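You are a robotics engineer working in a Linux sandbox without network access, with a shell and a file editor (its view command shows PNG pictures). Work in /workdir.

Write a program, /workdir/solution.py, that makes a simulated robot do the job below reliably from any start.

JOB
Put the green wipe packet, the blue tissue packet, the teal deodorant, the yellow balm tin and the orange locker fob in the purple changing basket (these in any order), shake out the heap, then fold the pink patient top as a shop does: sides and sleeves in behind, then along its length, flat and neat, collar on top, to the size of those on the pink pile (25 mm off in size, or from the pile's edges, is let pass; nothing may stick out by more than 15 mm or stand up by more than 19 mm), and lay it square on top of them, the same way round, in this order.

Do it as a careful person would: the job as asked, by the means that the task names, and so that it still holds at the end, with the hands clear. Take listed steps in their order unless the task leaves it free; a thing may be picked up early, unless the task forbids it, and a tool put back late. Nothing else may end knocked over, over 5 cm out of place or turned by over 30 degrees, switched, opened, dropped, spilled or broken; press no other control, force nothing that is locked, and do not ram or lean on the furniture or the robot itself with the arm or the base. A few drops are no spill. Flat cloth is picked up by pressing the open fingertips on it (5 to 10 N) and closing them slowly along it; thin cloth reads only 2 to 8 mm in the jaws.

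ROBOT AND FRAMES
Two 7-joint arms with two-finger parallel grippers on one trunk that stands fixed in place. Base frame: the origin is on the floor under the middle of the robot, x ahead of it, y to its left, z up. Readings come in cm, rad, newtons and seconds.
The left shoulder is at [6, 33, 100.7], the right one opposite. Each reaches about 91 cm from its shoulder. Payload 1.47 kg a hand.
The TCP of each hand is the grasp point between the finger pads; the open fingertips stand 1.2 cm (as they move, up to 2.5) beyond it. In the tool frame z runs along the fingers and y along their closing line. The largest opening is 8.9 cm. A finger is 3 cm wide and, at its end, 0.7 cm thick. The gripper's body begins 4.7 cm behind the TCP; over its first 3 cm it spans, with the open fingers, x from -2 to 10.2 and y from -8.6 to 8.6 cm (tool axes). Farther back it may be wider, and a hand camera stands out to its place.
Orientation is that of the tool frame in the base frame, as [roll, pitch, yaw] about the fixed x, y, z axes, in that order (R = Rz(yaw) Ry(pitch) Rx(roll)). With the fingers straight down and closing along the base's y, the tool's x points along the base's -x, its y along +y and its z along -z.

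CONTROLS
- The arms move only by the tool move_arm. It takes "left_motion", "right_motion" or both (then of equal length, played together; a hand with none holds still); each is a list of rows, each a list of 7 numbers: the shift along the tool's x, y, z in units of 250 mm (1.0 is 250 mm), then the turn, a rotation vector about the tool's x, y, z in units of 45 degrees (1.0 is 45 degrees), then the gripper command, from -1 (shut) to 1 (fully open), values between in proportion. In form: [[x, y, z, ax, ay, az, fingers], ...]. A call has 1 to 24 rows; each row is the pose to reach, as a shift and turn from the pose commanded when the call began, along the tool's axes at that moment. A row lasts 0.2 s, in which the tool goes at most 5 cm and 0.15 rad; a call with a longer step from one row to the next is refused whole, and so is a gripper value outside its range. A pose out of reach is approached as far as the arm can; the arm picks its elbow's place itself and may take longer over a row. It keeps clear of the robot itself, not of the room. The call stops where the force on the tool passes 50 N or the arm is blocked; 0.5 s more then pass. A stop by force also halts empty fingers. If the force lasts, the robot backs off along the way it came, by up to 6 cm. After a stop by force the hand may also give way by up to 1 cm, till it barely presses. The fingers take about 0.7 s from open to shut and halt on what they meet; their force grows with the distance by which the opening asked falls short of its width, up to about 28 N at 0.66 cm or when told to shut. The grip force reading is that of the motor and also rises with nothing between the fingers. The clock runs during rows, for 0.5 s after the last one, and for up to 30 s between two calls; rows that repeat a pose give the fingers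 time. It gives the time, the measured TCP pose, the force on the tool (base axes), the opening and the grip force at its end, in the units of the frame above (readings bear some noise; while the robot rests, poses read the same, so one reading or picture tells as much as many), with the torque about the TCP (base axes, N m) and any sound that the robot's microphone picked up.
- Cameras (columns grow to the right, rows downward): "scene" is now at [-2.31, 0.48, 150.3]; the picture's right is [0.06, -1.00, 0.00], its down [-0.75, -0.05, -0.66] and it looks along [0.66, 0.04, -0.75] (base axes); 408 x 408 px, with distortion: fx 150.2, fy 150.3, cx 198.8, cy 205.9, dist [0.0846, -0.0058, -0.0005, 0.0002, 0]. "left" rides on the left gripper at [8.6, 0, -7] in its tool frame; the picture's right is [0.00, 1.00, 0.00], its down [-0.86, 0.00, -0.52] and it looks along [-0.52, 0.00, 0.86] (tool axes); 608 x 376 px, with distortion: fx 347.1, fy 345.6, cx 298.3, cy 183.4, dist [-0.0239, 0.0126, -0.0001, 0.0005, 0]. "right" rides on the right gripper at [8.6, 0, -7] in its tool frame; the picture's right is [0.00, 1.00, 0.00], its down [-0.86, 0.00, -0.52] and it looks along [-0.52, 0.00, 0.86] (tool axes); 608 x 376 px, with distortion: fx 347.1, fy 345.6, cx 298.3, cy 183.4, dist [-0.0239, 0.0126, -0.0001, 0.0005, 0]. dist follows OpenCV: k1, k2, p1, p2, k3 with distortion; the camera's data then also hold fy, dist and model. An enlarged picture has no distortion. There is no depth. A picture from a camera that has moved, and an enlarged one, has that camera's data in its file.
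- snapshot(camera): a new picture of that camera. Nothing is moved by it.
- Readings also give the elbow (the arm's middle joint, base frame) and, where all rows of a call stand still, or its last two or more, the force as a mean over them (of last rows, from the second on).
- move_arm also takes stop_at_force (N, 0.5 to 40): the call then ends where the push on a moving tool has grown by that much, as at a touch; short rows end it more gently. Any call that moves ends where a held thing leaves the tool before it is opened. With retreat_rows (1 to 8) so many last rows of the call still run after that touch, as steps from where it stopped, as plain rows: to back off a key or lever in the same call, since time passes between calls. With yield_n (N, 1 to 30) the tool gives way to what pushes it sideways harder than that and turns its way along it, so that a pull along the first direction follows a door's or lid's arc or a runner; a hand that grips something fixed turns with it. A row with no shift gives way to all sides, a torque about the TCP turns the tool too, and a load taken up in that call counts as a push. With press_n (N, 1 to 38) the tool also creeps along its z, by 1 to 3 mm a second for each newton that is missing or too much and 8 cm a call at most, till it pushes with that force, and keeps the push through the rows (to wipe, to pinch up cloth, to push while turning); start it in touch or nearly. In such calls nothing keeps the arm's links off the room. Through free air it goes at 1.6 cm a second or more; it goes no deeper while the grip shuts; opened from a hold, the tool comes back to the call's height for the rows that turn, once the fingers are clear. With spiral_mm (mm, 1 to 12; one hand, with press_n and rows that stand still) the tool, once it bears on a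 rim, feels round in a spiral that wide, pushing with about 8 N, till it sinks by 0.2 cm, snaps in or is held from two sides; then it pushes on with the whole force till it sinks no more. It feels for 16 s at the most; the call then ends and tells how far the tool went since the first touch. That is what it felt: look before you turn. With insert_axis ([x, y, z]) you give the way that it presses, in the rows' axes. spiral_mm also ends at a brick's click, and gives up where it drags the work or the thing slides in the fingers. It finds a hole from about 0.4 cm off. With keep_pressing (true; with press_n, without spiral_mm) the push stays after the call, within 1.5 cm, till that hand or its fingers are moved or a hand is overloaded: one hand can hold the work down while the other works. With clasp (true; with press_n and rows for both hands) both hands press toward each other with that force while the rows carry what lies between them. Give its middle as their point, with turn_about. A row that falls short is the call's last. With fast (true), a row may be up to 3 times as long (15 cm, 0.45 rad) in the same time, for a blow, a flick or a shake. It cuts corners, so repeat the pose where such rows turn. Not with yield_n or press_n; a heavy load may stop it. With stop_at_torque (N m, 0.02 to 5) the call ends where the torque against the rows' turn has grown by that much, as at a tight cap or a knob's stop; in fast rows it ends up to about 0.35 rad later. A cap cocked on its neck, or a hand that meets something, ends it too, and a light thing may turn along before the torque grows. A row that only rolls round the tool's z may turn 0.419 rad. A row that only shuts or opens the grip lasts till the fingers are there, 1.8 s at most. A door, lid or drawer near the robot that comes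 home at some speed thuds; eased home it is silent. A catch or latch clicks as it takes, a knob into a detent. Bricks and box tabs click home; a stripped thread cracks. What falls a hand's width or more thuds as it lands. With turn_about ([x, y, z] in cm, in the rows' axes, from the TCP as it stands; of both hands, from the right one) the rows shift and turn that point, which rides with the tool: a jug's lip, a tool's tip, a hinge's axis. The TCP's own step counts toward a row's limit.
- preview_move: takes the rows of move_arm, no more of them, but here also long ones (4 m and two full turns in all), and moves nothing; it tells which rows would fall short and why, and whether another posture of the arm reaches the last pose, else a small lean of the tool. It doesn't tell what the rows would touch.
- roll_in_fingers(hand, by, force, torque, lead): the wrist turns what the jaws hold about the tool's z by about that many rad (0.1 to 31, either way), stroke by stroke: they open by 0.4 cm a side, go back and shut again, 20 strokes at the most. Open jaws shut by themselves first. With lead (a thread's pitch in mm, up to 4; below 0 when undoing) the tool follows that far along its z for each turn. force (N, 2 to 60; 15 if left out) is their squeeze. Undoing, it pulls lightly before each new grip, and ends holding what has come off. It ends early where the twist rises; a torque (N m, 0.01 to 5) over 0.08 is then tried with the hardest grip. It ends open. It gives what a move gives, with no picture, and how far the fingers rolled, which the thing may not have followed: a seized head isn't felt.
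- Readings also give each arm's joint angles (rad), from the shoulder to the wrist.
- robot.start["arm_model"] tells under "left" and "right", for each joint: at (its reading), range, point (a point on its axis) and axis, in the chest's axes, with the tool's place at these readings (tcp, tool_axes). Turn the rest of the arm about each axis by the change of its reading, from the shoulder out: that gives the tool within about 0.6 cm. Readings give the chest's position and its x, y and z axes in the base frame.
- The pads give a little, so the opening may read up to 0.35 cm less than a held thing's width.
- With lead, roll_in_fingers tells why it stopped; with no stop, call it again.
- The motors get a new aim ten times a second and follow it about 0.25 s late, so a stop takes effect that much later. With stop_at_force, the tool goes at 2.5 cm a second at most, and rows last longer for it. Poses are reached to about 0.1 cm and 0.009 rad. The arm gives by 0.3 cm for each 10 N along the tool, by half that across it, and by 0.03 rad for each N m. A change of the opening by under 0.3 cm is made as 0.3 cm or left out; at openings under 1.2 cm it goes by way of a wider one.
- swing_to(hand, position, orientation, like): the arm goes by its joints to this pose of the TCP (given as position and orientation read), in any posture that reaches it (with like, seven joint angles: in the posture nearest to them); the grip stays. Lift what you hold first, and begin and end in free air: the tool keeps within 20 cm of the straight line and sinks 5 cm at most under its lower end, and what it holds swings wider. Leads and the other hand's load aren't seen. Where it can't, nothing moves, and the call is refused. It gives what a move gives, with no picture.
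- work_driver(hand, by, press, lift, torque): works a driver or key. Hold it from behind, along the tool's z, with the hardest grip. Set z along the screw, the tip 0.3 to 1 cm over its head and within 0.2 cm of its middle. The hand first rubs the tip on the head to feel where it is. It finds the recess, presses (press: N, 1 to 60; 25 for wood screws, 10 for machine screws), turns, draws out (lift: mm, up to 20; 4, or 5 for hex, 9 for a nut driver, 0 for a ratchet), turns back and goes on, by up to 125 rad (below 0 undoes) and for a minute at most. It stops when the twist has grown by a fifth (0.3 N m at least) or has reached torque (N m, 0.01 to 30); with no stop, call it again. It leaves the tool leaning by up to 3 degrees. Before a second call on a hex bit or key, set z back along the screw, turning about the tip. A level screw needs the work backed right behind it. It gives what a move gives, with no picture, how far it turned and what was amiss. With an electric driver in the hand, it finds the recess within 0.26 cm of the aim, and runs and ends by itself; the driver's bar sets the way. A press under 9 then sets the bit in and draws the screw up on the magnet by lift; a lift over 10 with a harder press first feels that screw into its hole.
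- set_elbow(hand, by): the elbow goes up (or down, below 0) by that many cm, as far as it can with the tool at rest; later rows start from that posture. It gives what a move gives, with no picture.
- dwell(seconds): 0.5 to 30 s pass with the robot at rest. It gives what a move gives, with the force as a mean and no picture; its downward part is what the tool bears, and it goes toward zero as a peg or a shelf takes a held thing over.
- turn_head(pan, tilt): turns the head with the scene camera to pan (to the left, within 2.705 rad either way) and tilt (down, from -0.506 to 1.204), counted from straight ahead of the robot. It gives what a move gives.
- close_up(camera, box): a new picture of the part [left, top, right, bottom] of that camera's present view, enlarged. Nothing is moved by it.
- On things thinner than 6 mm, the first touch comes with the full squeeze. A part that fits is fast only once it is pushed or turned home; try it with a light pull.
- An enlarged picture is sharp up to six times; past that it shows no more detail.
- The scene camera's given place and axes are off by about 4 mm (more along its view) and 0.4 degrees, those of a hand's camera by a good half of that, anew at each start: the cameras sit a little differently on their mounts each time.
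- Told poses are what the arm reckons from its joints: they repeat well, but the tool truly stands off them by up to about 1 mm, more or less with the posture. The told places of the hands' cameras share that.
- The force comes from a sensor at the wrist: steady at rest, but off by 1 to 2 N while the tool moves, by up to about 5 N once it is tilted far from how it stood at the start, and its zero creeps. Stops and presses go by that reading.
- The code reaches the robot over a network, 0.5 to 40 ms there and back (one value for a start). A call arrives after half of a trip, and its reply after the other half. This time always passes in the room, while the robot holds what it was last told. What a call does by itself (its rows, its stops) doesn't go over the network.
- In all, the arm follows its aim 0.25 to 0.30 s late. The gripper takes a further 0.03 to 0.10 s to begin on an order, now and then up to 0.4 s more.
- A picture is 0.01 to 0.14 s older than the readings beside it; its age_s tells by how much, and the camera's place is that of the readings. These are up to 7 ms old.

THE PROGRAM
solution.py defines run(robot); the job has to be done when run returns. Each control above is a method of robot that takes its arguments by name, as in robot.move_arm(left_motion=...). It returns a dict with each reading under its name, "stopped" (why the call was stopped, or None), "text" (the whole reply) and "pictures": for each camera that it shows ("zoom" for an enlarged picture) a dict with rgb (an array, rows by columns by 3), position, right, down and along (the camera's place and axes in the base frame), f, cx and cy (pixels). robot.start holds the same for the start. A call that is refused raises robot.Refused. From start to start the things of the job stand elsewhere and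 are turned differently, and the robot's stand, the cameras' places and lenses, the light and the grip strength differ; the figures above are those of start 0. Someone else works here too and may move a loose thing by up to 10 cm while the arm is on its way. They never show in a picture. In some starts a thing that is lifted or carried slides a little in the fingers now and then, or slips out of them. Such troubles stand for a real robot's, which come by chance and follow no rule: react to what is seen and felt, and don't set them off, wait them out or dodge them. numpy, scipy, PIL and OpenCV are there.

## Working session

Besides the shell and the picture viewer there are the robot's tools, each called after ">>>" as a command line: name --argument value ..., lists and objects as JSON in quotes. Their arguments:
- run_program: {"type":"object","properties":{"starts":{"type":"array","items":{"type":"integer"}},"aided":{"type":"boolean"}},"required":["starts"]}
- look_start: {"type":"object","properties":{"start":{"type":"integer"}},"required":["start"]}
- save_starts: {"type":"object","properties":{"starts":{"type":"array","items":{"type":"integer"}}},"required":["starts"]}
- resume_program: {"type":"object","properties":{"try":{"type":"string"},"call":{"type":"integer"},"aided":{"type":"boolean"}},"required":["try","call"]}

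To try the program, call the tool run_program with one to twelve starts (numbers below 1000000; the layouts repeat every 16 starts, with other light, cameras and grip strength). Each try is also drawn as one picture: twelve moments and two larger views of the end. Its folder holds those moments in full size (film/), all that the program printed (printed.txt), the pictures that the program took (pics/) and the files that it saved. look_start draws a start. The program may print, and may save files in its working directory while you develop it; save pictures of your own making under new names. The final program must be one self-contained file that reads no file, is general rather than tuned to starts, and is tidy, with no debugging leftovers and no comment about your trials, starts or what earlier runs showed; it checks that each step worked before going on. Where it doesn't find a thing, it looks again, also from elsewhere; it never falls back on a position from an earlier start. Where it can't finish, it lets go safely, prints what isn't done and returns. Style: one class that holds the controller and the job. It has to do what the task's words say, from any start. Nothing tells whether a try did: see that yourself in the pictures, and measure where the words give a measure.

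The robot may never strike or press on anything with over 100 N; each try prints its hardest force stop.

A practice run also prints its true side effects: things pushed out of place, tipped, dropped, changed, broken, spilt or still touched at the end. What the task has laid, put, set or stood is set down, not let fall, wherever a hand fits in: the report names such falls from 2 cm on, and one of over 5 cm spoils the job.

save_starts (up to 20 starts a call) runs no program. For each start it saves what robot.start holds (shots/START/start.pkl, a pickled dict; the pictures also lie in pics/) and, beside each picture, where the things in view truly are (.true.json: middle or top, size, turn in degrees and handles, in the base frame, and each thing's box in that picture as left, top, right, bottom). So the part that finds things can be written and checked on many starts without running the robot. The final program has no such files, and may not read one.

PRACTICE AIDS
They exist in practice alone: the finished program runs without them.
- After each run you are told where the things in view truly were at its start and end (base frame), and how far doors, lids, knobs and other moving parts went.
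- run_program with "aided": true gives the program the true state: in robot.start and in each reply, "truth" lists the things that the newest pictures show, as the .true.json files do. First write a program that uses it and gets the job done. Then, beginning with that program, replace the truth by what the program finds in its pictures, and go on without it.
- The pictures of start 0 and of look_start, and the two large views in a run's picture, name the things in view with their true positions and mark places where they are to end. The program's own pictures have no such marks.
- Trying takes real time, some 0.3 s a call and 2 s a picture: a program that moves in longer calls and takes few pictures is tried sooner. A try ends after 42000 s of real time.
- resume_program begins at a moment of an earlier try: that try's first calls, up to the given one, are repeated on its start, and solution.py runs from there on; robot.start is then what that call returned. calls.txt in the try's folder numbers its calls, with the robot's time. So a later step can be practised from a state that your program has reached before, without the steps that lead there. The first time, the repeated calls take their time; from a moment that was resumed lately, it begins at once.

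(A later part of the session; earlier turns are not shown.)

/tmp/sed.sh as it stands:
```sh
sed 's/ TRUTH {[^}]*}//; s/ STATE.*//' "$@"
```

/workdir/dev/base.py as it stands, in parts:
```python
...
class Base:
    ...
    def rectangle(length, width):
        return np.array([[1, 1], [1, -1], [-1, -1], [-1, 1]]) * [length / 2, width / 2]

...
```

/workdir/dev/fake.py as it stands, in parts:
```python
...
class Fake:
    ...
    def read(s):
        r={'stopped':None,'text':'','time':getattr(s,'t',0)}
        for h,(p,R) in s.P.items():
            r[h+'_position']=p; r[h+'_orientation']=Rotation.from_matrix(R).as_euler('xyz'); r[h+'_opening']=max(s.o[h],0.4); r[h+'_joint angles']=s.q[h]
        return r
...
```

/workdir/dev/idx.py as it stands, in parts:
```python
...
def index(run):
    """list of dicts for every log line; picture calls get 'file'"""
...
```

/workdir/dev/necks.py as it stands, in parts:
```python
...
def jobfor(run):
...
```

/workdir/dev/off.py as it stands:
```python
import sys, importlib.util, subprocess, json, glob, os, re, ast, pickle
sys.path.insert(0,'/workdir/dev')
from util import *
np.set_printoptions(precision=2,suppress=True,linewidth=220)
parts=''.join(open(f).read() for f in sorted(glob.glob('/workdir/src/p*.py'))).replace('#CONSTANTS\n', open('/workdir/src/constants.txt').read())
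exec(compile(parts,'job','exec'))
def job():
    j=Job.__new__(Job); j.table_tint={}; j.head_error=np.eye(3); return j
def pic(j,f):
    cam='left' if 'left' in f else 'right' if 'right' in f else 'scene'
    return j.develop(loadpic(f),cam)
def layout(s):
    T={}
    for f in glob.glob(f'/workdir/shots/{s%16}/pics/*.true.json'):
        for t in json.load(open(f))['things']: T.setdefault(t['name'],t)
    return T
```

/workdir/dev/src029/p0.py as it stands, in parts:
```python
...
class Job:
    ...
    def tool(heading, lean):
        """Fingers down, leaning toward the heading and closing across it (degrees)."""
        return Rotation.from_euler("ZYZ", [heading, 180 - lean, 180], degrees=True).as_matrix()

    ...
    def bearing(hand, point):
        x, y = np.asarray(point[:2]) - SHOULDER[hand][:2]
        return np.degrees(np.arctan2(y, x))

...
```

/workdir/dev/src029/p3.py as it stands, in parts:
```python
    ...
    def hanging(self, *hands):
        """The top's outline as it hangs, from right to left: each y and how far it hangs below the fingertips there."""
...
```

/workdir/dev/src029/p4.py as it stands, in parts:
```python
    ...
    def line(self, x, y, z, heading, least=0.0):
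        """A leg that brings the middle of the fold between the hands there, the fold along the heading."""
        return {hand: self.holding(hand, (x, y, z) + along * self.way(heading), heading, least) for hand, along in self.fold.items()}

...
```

View /tmp/m.png

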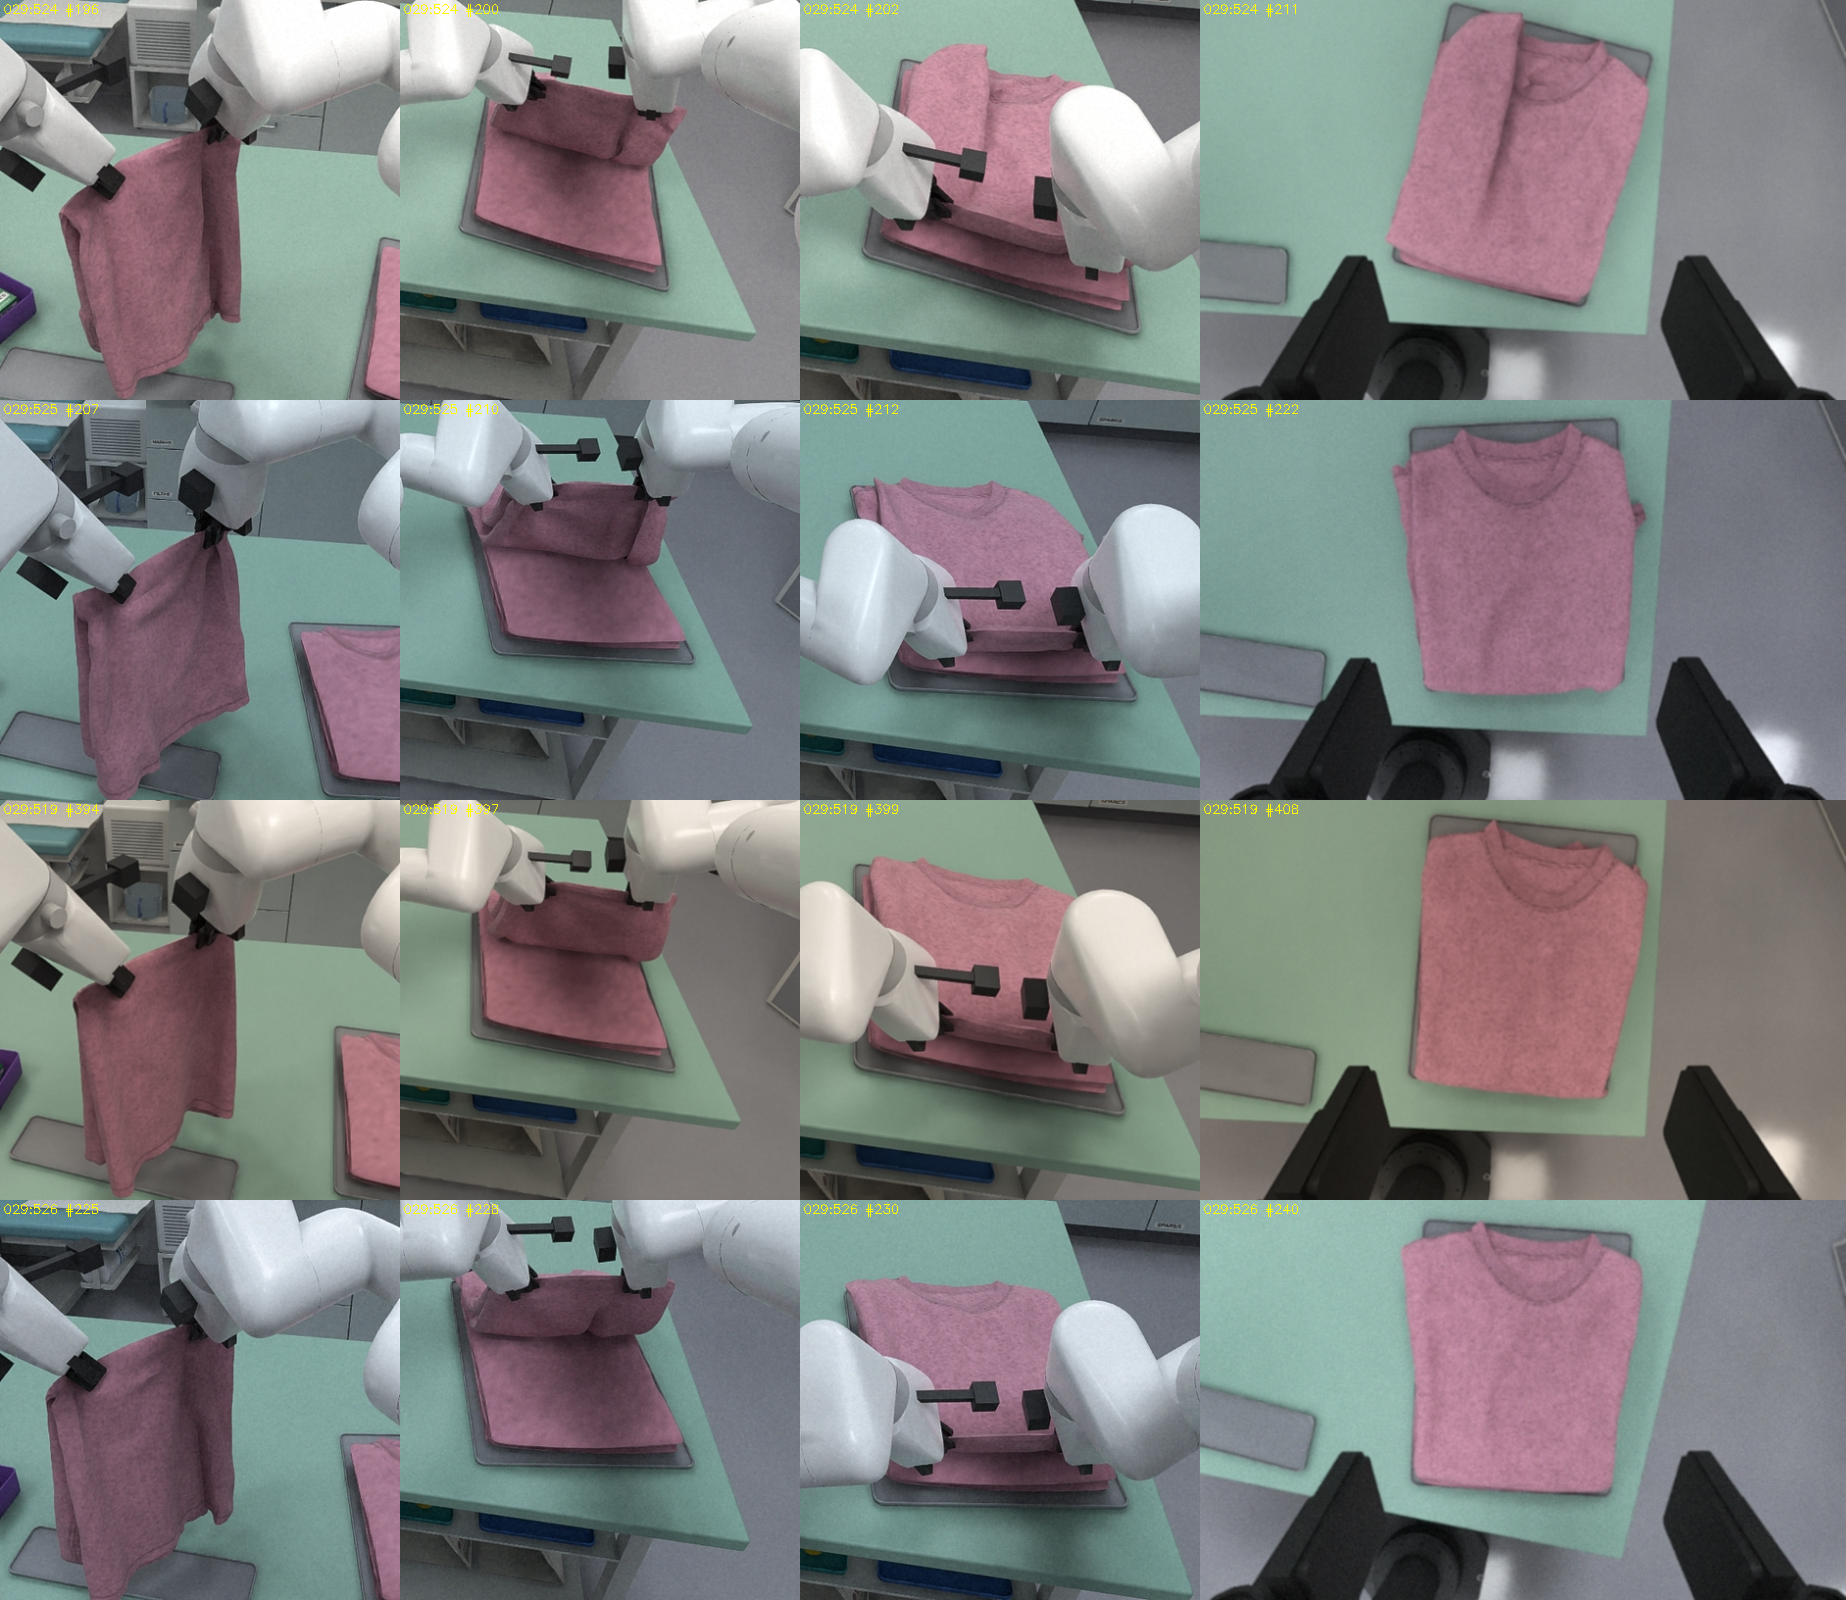

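```bash
cd /workdir/dev; cat holds.py | head -40; python3 holds.py 029 200 517 519 2>&1 | tail -50 | cut -c1-200
```

```text
import sys; sys.path.insert(0,'/workdir/dev')
from idx import *
import cv2
def holds(run):
    idx=index(run); out=[]; L=R=T=F=None
    for d in idx:
        L=d.get('l',L); R=d.get('r',R); T=d.get('truth',T)
        if 'file' in d: F=d
        if d['line'].startswith('hold '):
            P=dict(zip(('H1','H2','S1','S2','N'),T['own_corners']+[T['neck']]))
            near=lambda p:' '.join('%s:%d'%(k,v) for v,k in sorted((np.linalg.norm(p-np.array(q)),k) for k,q in P.items())[:2])
            out.append((F,near(L),near(R),d['line']))
    return out
if __name__=='__main__':
    rows=[]; H=int(sys.argv[2])
    for s in sys.argv[3:]:
        ims=[]
        for F,l,r,line in holds(f'/workdir/runs/{sys.argv[1]}_start{s}')[:7]:
            im=cv2.resize(cv2.imread(F['file']),(H,H),interpolation=cv2.INTER_AREA); w=line.split()
            for k,t in enumerate((f"{s} #{F['n']} {w[1]} sp {w[2]} ev {w[3]}",l+' | '+r)): cv2.rectangle(im,(0,k*15),(H,k*15+15),(0,0,0),-1); cv2.putText(im,t,(3,12+k*15),0,0.42,(0,255,255),1)
            ims.append(im)
        rows.append(np.hstack(ims))
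    W=max(r.shape[1] for r in rows); cv2.imwrite('/tmp/m.png',np.vstack([np.pad(r,((0,0),(0,W-r.shape[1]),(0,0))) for r in rows]))
```

View /tmp/m.png

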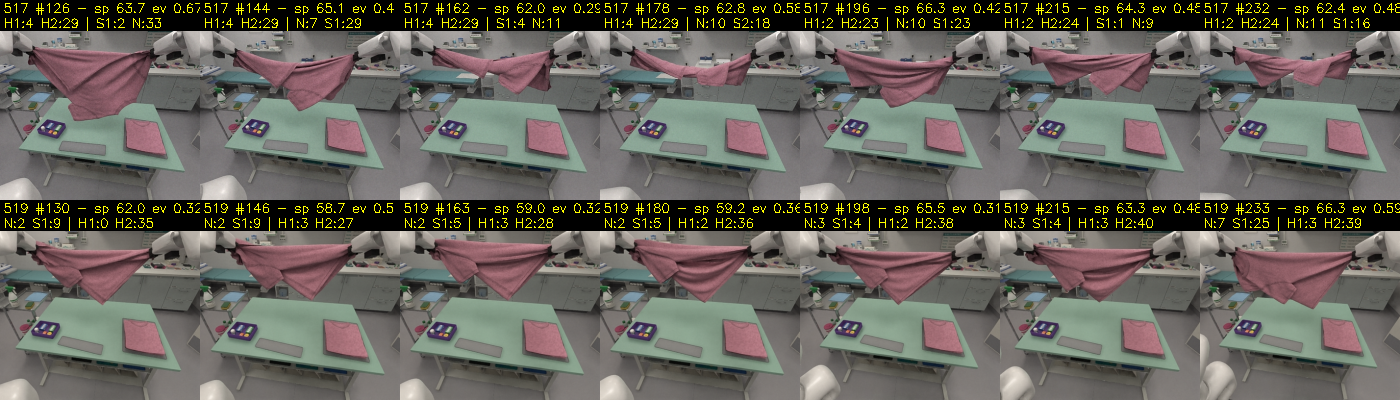

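```bash
cd /workdir/dev; cat > holds2.py <<'E'
import sys; sys.path.insert(0,'/workdir/dev')
from idx import *
import cv2
# every outline picture (one hand and both) with what each hand holds
def holds(run):
    idx=index(run); out=[]; L=R=T=F=None; stage=''
    for d in idx:
        L=d.get('l',L); R=d.get('r',R); T=d.get('truth',T)
        if d['line'].startswith('== '): stage=d['line'].split()[1]; t=d['line'].split()[6] if len(d['line'].split())>6 else ''
        if 'file' in d: F=d
        if d['line'].startswith('outline') and stage in('hang','hold_up'):
            P=dict(zip(('H1','H2','S1','S2','N'),T['own_corners']+[T['neck']]))
            near=lambda p:' '.join('%s:%d'%(k,v) for v,k in sorted((np.linalg.norm(p-np.array(q)),k) for k,q in P.items())[:2])
            hs=[h for h in('left','right') if h in d['line']]
            out.append((F,' | '.join(h[0]+' '+near(L if h=='left' else R) for h in hs),t,len(hs)))
    return out
ims=[]; H=int(sys.argv[2]); N=int(sys.argv[3])
for s in sys.argv[4:]:
    for F,l,t,n in holds(f'/workdir/runs/{sys.argv[1]}_start{s}'):
        im=cv2.imread(F['file']); 
        if n==2: im=im[:int(im.shape[0]*0.7)]
        w=H if n==2 else H
        im=cv2.resize(im,(H,int(H*0.7)),interpolation=cv2.INTER_AREA) if n==2 else np.pad(cv2.resize(im,(int(H*0.7),int(H*.7)),interpolation=cv2.INTER_AREA),((0,0),(0,H-int(H*.7)),(0,0)))
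        for k,x in enumerate((f"{s} #{F['n']} t{t}",l)): cv2.rectangle(im,(0,k*13),(H,k*13+13),(0,0,0),-1); cv2.putText(im,x,(3,11+k*13),0,0.4,(0,255,255),1)
        ims.append(im)
    while len(ims)%N: ims.append(ims[0]*0)
cv2.imwrite('/tmp/m.png',np.vstack([np.hstack(ims[i:i+N]) for i in range(0,len(ims),N)]))
E
python3 holds2.py 029 300 6 519 517
```

```text
(no output)
```

View /tmp/m.png

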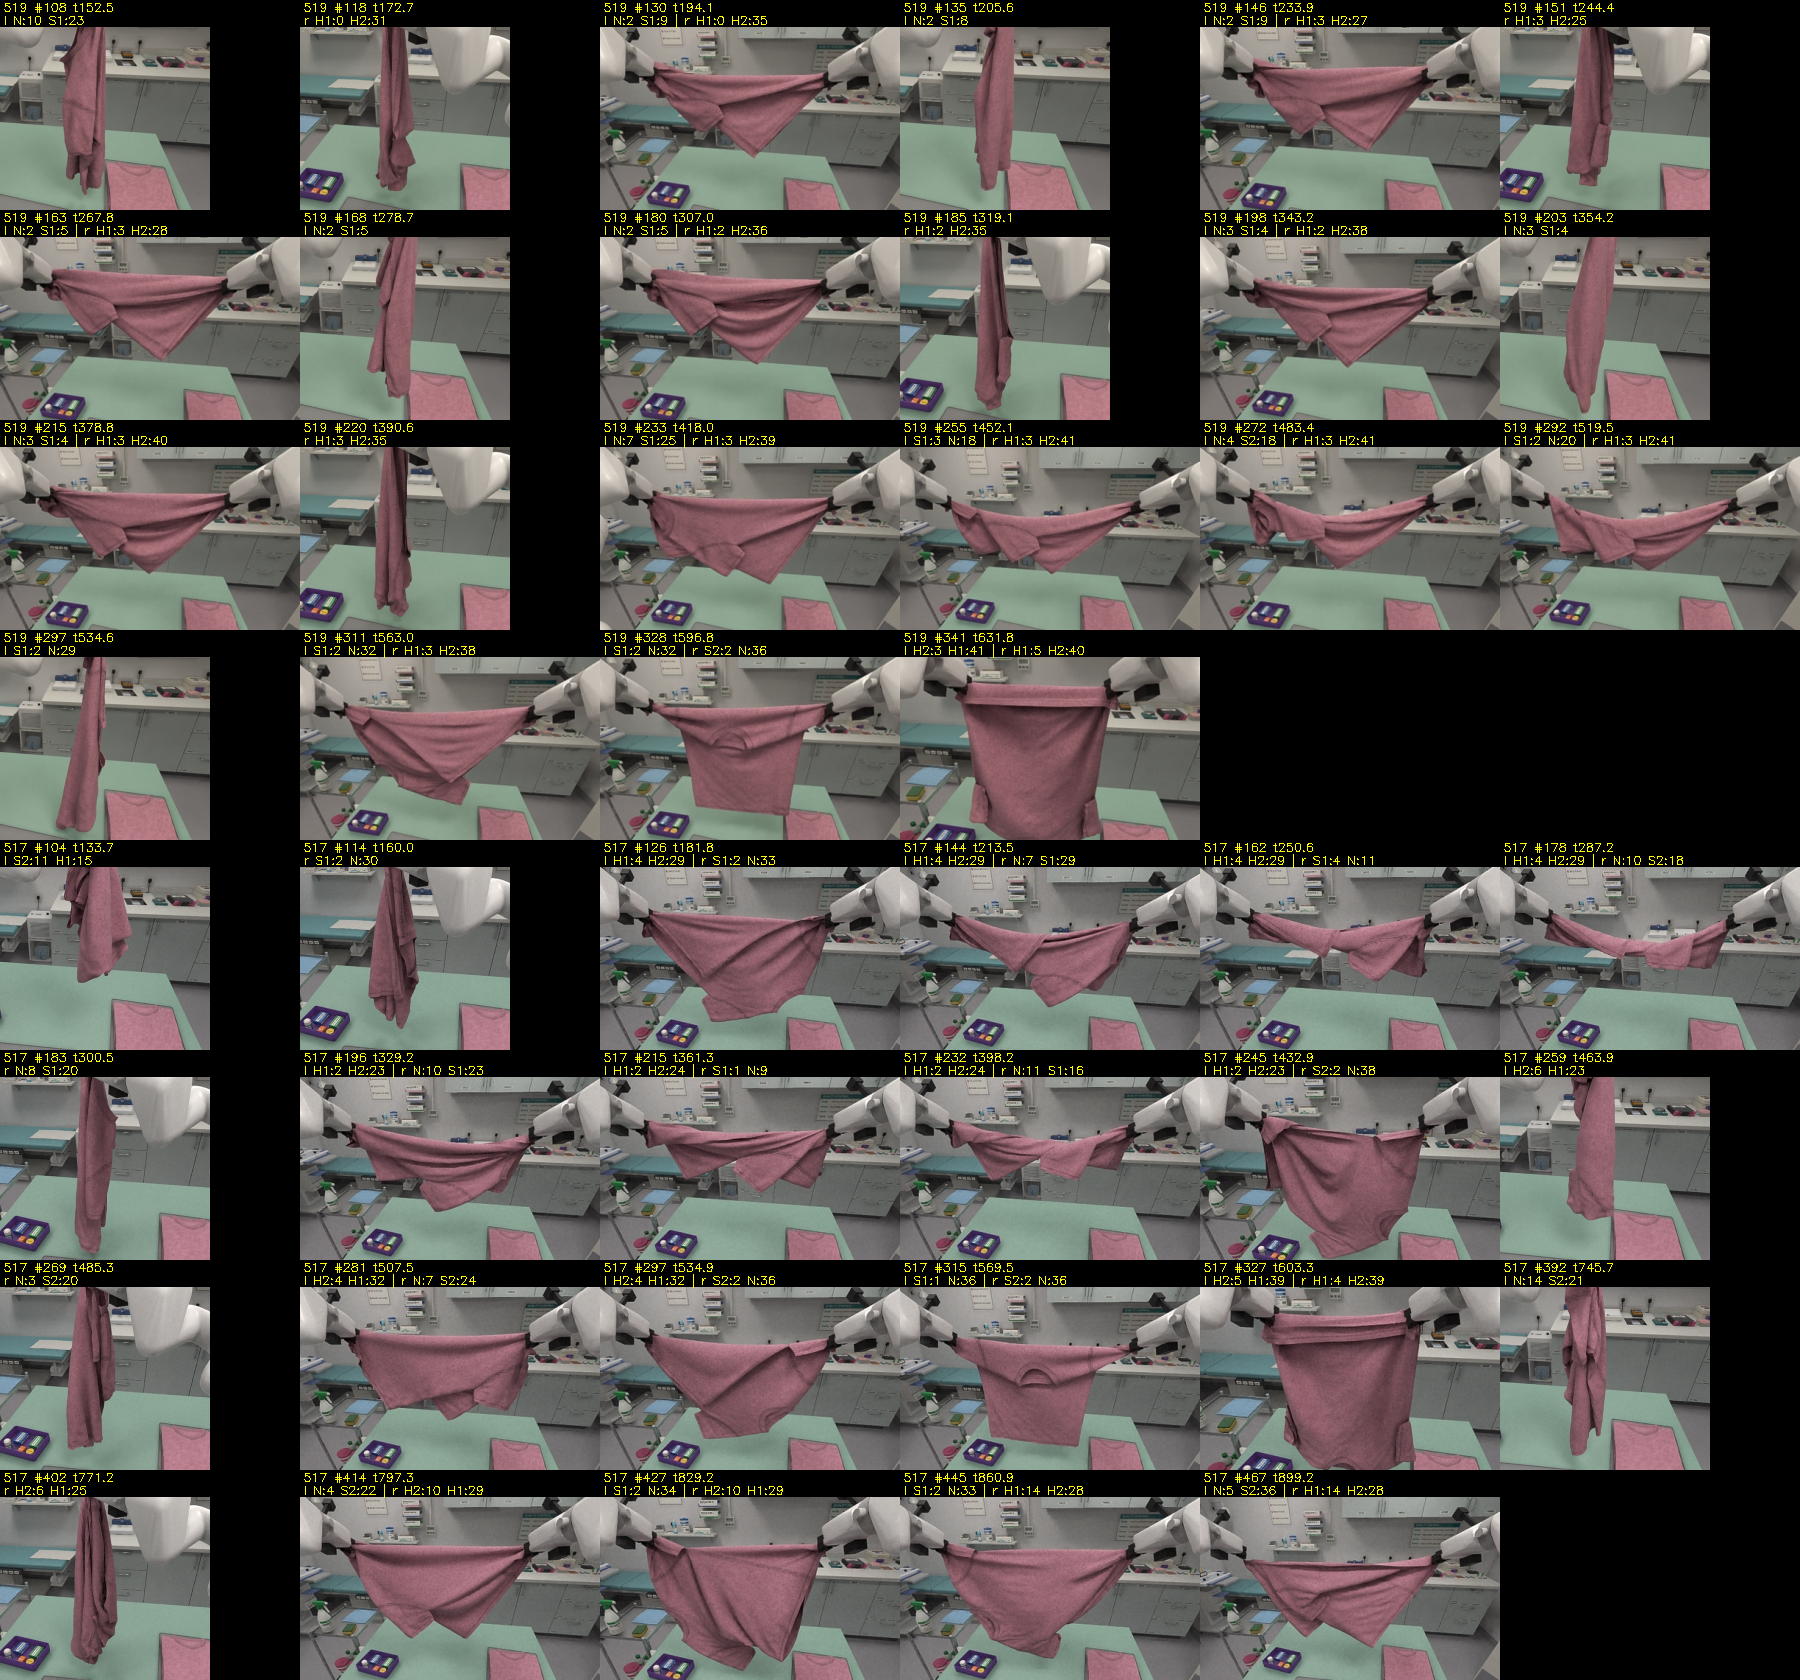

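```bash
cd /workdir/dev; cat idx.py; cat > hd.py <<'E'
# collects all two-hand holds with truth into /tmp/holds.pkl
import sys; __name__='x'
exec(open('/workdir/dev/necks.py').read())
out=[]
for run in sorted(glob.glob('/workdir/runs/02[5679]_start*')):
    try: j,idx=jobfor(run)
    except Exception as e: print(run,e); continue
    L=R=T=F=None; stage=''
    for i,d in enumerate(idx):
        L=d.get('l',L); R=d.get('r',R); T=d.get('truth',T)
        if d['line'].startswith('== '): stage=d['line'].split()[1]
        if 'file' in d: F=d
        if d['line'].startswith('outline') and stage=='hold_up' and T:
            # fingertips: about 2.5 beyond the TCP along a tool leaning ~62 degrees
            tips={h:np.array(p)+2.5*j.tool(j.bearing(h,p),62)[:,2] for h,p in(('left',L),('right',R))}
            j.tip=lambda h:tips[h]; j.zoom=lambda p:pic(j,F['file']); P=print; print=lambda *a:None
            try: ys,dp=j.hanging('left','right')
            except RuntimeError: print=P; continue
            print=P
            nxt=[e['line'].split()[1] for e in idx[i:] if e['line'].startswith('== ')][:2]
            out.append(dict(run=os.path.basename(run),n=F['n'],file=F['file'],ys=ys,depths=dp,tips=tips,P=dict(zip(('H1','H2','S1','S2','N'),map(np.array,T['own_corners']+[T['neck']]))),nxt=nxt))
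pickle.dump(out,open('/tmp/holds.pkl','wb')); print(len(out))
E
time python3 hd.py
```

```text
import re, glob, os, sys, ast, numpy as np
def index(run):
    """list of dicts for every log line; picture calls get 'file'"""
    files = sorted(f for f in glob.glob(run + '/pics/*.png') if not os.path.basename(f).startswith('000'))
    out = []; k = len(files) - len(re.findall(r'^#\d+ \d+s (?:snapshot|close_up)', open(run + '/log.txt').read(), re.M)); k = max(k, 0)
    for l in open(run + '/log.txt'):
        l = l.rstrip('\n'); d = dict(line=l)
        m = re.match(r'#(\d+) (\d+)s (\w+)', l)
        if m:
            d.update(n=int(m[1]), real=int(m[2]), call=m[3])
            t = re.search(r"TRUTH (\{.*?\})", l)
            if t: d['truth'] = ast.literal_eval(t[1])
            for h in 'lr':
                p = re.search(r'\| %s \[(.*?)\] F \[(.*?)\] o ([\d.]+)' % h, l)
                if p: d[h] = np.array(p[1].split(), float); d[h + 'F'] = np.array(p[2].split(), float); d[h + 'o'] = float(p[3])
            t = re.search(r' t ([\d.]+) late', l)
            if t: d['t'] = float(t[1])
            if m[3] in ('snapshot', 'close_up') and k < len(files): d['file'] = files[k]; k += 1
        out.append(d)
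    return out
def before(idx, prefix):
    res = []; last = None
    for d in idx:
        if 'file' in d: last = d
        if d['line'].startswith(prefix): res.append((last, d['line']))
    return res
def montage(items, out, cols, H):
    import cv2
    ims = []
    for f, label in items:
        im = cv2.imread(f); im = cv2.resize(im, (int(im.shape[1] * H / im.shape[0]), H), interpolation=cv2.INTER_AREA)
        cv2.putText(im, label, (3, 13), 0, 0.42, (0, 255, 255), 1); ims.append(im)
    rows = [np.hstack(ims[i:i + cols]) for i in range(0, len(ims), cols)]
    W = max(r.shape[1] for r in rows)
    cv2.imwrite(out, np.vstack([np.pad(r, ((0, 0), (0, W - r.shape[1]), (0, 0))) for r in rows]))
/workdir/runs/027_start412 'NoneType' object is not subscriptable
190
real	0m6.997s
user	0m4.860s
sys	0m0.892s
```

```bash
cd /workdir/dev; cat > hd2.py <<'E'
import pickle, numpy as np, cv2
D=pickle.load(open('/tmp/holds.pkl','rb'))
def label(d,h):
    t=d['tips'][h]; dist={k:np.linalg.norm(t-p) for k,p in d['P'].items()}
    s=[k for k in('S1','S2') if dist[k]<6]; hh=[k for k in('H1','H2') if dist[k]<8]
    if s and dist['N']<14: return 'B'+s[0][1]
    if s: return s[0]
    if hh: return hh[0]
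    if dist['N']<14: return 'N'
    return '?'
for d in D:
    d['l'],d['r']=label(d,'left'),label(d,'right'); d['span']=np.linalg.norm(d['tips']['left']-d['tips']['right']); d['mid']=(d['tips']['left']+d['tips']['right'])/2
    d['off']=d['ys']-d['mid'][1]
    a,b=sorted((d['l'],d['r'])); d['kind']=a[0]+b[0]+('d' if a[0]=='H' and b[0]=='S' and a[1]==b[1] else '')
if __name__=='__main__':
    import sys, collections
    print(collections.Counter(d['kind'] for d in D))
    kinds=sys.argv[1:]; ims=[]
    for d in sorted(D,key=lambda d:(d['kind'],d['depths'].max())):
        if d['kind'] not in kinds: continue
        flip=d['l'][0]!='H' and d['r'][0]=='H'   # draw the hem hand on the left
        s=-1 if flip else 1; im=np.zeros((130,180,3),np.uint8); px=lambda o,z:(int(90-2*s*o),int(12+2*z))
        cv2.fillPoly(im,[np.array([px(o,z) for o,z in zip(d['off'],d['depths'])])],(90,70,110))
        for k,p in d['P'].items(): cv2.circle(im,px(p[1]-d['mid'][1],d['mid'][2]-p[2]),3,{'H':(255,100,0),'S':(0,255,0),'N':(0,0,255)}[k[0]],-1)
        steps=(d['depths'][:-8]-d['depths'][8:])*np.sign(d['off'][4:-4]); o=d['off'][steps.argmax()+4]
        cv2.line(im,px(o,0),px(o,steps.max()),(0,255,255) if steps.max()>=11 else (128,128,128),1)
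        cv2.putText(im,f"{d['run'][-3:]}#{d['n']} {d['kind']} {d['span']:.0f} {d['depths'].max():.0f}",(2,10),0,0.38,(255,255,255),1); ims.append(im)
    while len(ims)%10: ims.append(ims[0]*0)
    cv2.imwrite('/tmp/m.png',np.vstack([np.hstack(ims[i:i+10]) for i in range(0,len(ims),10)]))
E
python3 hd2.py HN BH HSd HS '?H' '?N' '?S' NS '?B' '??'
```

```text
Counter({'HN': 49, 'SS': 39, 'HSd': 34, 'HH': 26, '?H': 15, 'BH': 11, '?S': 8, 'HS': 4, '?N': 3, '?B': 1})
```

View /tmp/m.png

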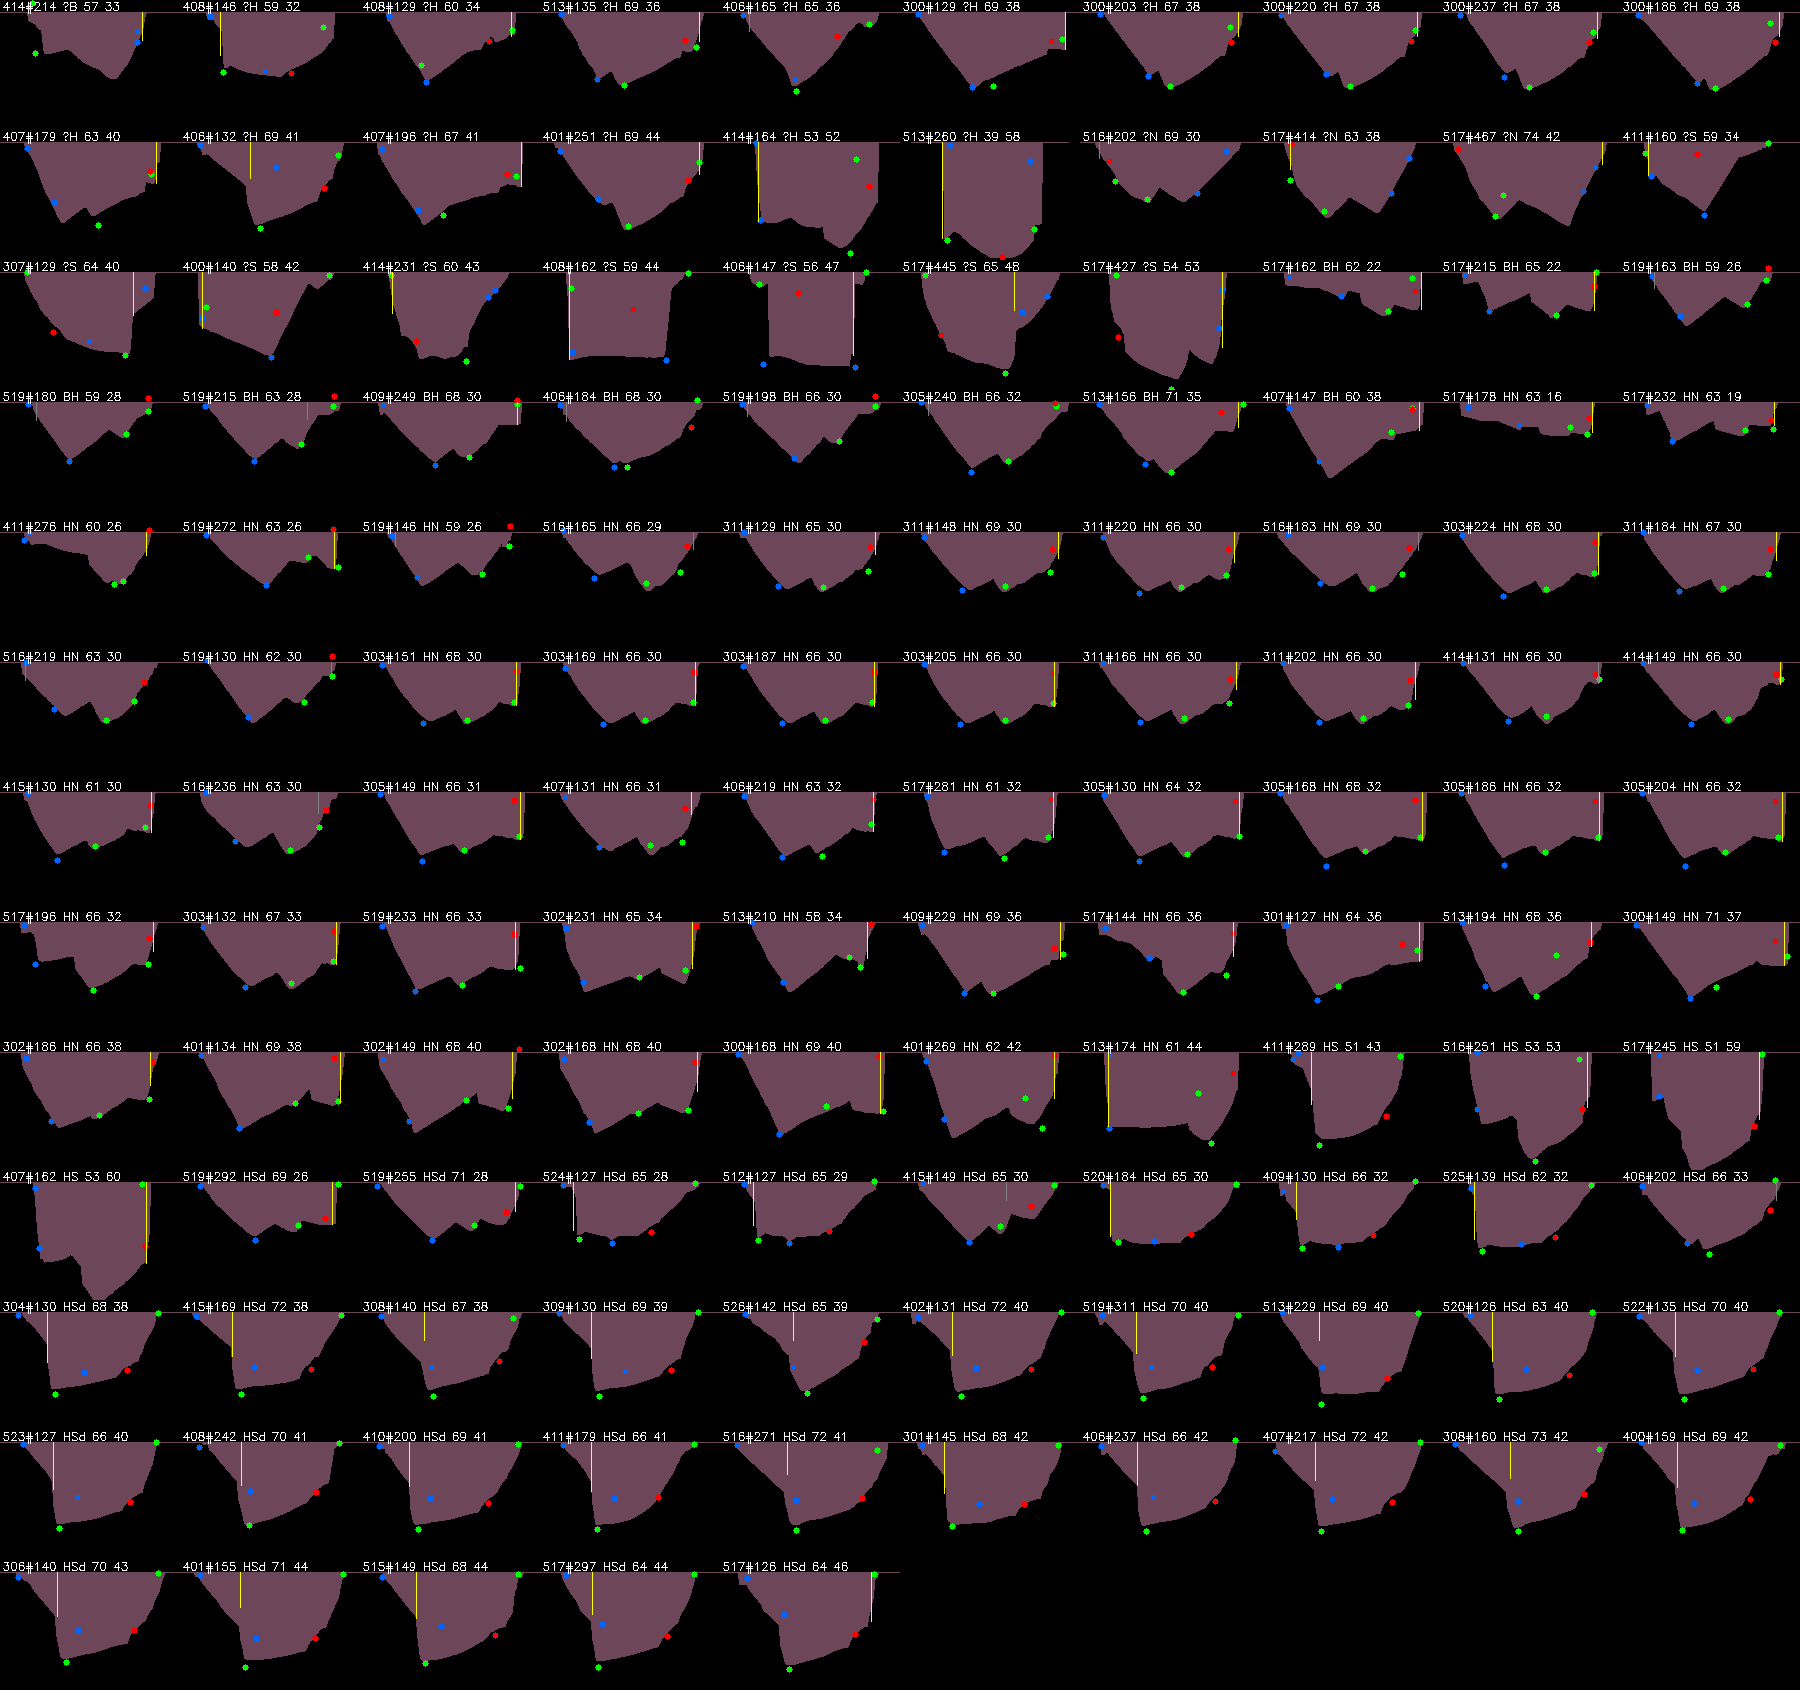

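```bash
cd /workdir/dev; cat > hd3.py <<'E'
from hd2 import *
import itertools
for run,g in itertools.groupby(D,key=lambda d:d['run']):
    if run[:3] not in('027','029'): continue
    print(run[-3:],' '.join(f"[{d['l']},{d['r']} #{d['n']} {d['depths'].max():.0f}] {'>'.join(d['nxt'][:1]).replace('take_sleeve','T').replace('flip','F').replace('hang','G')}{'G' if d['nxt'][:2]==['take_sleeve','hang'] else ''}" for d in g))
E
python3 hd3.py; for s in 513 516; do sh /tmp/sed.sh ../runs/029_start$s/log.txt | grep -E '^(notch|hold -|tip|== (hang|flip))' | cut -c1-100| tr '\n' ';'; echo; echo; done;  python3 holds2.py 029 300 6 513 516
```

```text
400 [S2,S1 #125 24] T [?,S1 #140 42] T [H1,S1 #159 42] T [S2,S1 #176 44] F [H1,H2 #189 53] lay_out
401 [H2,N #134 38] T [H2,S2 #155 44] T [S1,S2 #173 46] F [H2,H1 #186 56] lay_out [?,H2 #251 44] T [N,H2 #269 42] T
402 [S2,H2 #131 40] T [S2,S1 #148 46] F [H1,H2 #161 56] lay_out
406 [?,H2 #132 41] T [?,S1 #147 47] T [?,H2 #165 36] TG [B2,H2 #184 30] TG [S2,H2 #202 33] TG [N,H2 #219 32] T [S2,H2 #237 42] T
407 [N,H1 #131 31] T [B1,H1 #147 38] T [S2,H1 #162 60] T [?,H1 #179 40] G [?,H1 #196 41] T [S1,H1 #217 42] T [S1,S2 #233 46] F
408 [?,H2 #129 34] T [?,H2 #146 32] T [?,S1 #162 44] F [H1,H2 #176 60] lay_out [S1,H1 #242 41] T [S1,S2 #259 48] F
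409 [S2,H2 #130 32] T [S2,S1 #148 44] F [H1,H2 #162 62] lay_out [N,H1 #229 36] T [B1,H1 #249 30] T
410 [S2,S1 #144 45] F [H1,H2 #157 62] lay_out [S2,H2 #200 41] T [S2,S1 #218 46] F [H1,H2 #231 54] lay_out
411 [S2,S1 #127 21] TG [S2,S1 #143 22] TG [?,S1 #160 34] T [H1,S1 #179 41] T [S2,S1 #196 44] F [H1,H2 #210 60] lay_out [N,H1 #276 26] T [S2,H1 #289 43] TG
414 [N,H1 #131 30] TG [N,H1 #149 30] T [?,H1 #164 52] TG [B1,? #214 33] T [S2,? #231 43] T
415 [N,H1 #130 30] T [S1,H1 #149 30] TG [S1,H1 #169 38] T [S1,S2 #186 44] F [H2,H1 #200 53] lay_out
512 [S2,H2 #127 29] T [S2,S1 #143 46] F [H1,H2 #156 56] lay_out
513 [H2,? #135 36] T [H2,B2 #156 35] T [H2,N #174 44] T [H1,N #194 36] G [H1,N #210 34] T [H1,S1 #229 40] T [S2,S1 #247 49] F [H1,? #260 58] lay_out
515 [S2,H2 #149 44] T [S2,S1 #166 46] F [H1,H2 #180 60] lay_out
516 [N,H1 #165 29] TG [N,H1 #183 30] TG [N,? #202 30] TG [N,H1 #219 30] TG [N,H1 #236 30] T [S2,H1 #251 53] TG [S2,H2 #271 41] T [S2,S1 #287 46] F [H1,H2 #300 58] lay_out
517 [H1,S1 #126 46] T [H1,N #144 36] T [H1,B1 #162 22] T [H1,N #178 16] G [H1,N #196 32] T [H1,B1 #215 22] T [H1,N #232 19] T [H1,S2 #245 59] G [H2,N #281 32] T [H2,S2 #297 44] T [S1,S2 #315 47] F [H2,H1 #327 55] lay_out [N,? #414 38] T [S1,? #427 53] T [S1,? #445 48] T [N,? #467 42] 
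519 [N,H1 #130 30] TG [N,H1 #146 26] TG [B1,H1 #163 26] TG [B1,H1 #180 28] TG [B1,H1 #198 30] TG [B1,H1 #215 28] TG [N,H1 #233 33] T [S1,H1 #255 28] T [N,H1 #272 26] T [S1,H1 #292 26] G [S1,H1 #311 40] T [S1,S2 #328 45] F [H2,H1 #341 58] lay_out
520 [S2,H2 #126 40] T [S2,S1 #143 42] F [H1,S1 #184 30] T [S2,S1 #202 44] F [H1,H2 #215 58] lay_out
522 [S2,H2 #135 40] T [S2,S1 #153 45] F [H1,H2 #166 58] lay_out
523 [H1,S1 #127 40] T [S2,S1 #143 44] F [H1,H2 #157 60] lay_out
524 [S2,H2 #127 28] T [S2,S1 #143 46] F [H1,H2 #156 56] lay_out
525 [S2,H2 #139 32] T [S2,S1 #156 43] F [H1,H2 #169 54] lay_out
526 [H2,S2 #142 39] T [S1,S2 #157 46] F [H2,H1 #170 54] lay_out
tip left [86.6 21.3] [72.2 27.8];tip left [86.6 21.3] [72.5 27.8];== hang after call 107 t 178.8;tip right [68.9 13.4] [70.  10.9];== hang after call 116 t 200.9;tip left [68.6  9.7] [69.2 19.7];hold - 68.9 0.57 62.5 36.0;notch 68.91406635766243 15.0;tip right [70.   9.6] [74.2 10.3];hold - 70.9 0.45 61.0 35.0;notch 70.88408920061269 13.5;tip right [70.  16.4] [77.2 10.9];hold - 61.1 0.86 65.0 44.0;notch 61.06108419448205 37.0;tip left [70.  30.9] [70.2 23.4];hold - 68.0 0.6 59.0 36.5;== hang after call 194 t 356.6;tip right [68.9 13.4] [69.2  3.4];hold - 58.5 0.34 53.5 35.0;notch 58.527532999559014 18.5;tip right [70.  11.6] [72.8 13.8];hold - 68.5 0.64 54.5 40.5;notch 68.5071816342334 14.0;tip left [70.  25.2] [69.  30.7];hold - 65.3 0.96 48.0 49.0;== flip after call 247 t 465.9;tip left [69.  43.6] [70.5 46.3];tip right [69.   3.6] [72.5  2.1];hold - 38.6 0.69 48.5 58.0;

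tip left [87.1 16.1] [72.8 22.8];== hang after call 138 t 189.1;tip right [68.9  6.9] [69.5  2.9];== hang after call 147 t 214.8;tip left [68.6  9.7] [68.  8.];hold - 65.8 0.37 63.0 29.5;notch 65.77702564612015 8.0;== hang after call 165 t 249.7;tip right [68.9  6.9] [71.2  7.7];hold - 69.7 0.55 67.5 30.0;notch 69.6539449860407 9.5;== hang after call 183 t 289.7;tip left [68.6  9.7] [65.8 20.7];hold - 68.5 0.62 67.5 30.0;notch 68.53856140246695 8.5;== hang after call 202 t 331.6;tip right [68.9  6.9] [70.8  4.7];hold - 63.0 0.52 65.0 30.5;notch 63.015490126873395 9.5;== hang after call 219 t 369.5;tip left [68.6  9.7] [71.  19.2];hold - 63.1 0.56 63.0 31.0;notch 63.09241311835113 11.0;tip left [70.  20.4] [66.2 17.1];hold - 52.7 0.4 52.0 53.0;notch 52.71518351596056 28.0;== hang after call 251 t 449.5;tip right [68.9  6.9] [73.2  4.9];hold - 71.3 0.58 56.0 41.5;notch 71.33855887343184 16.0;tip right [70.  11.1] [67.5  9.3];hold - 58.5 0.96 46.5 45.5;== flip after call 287 t 525.5;tip left [69.  37.1] [70.2 38.9];tip right [69.  -2.9] [69.2 -3.1];hold - 37.5 0.84 45.0 58.0;
```

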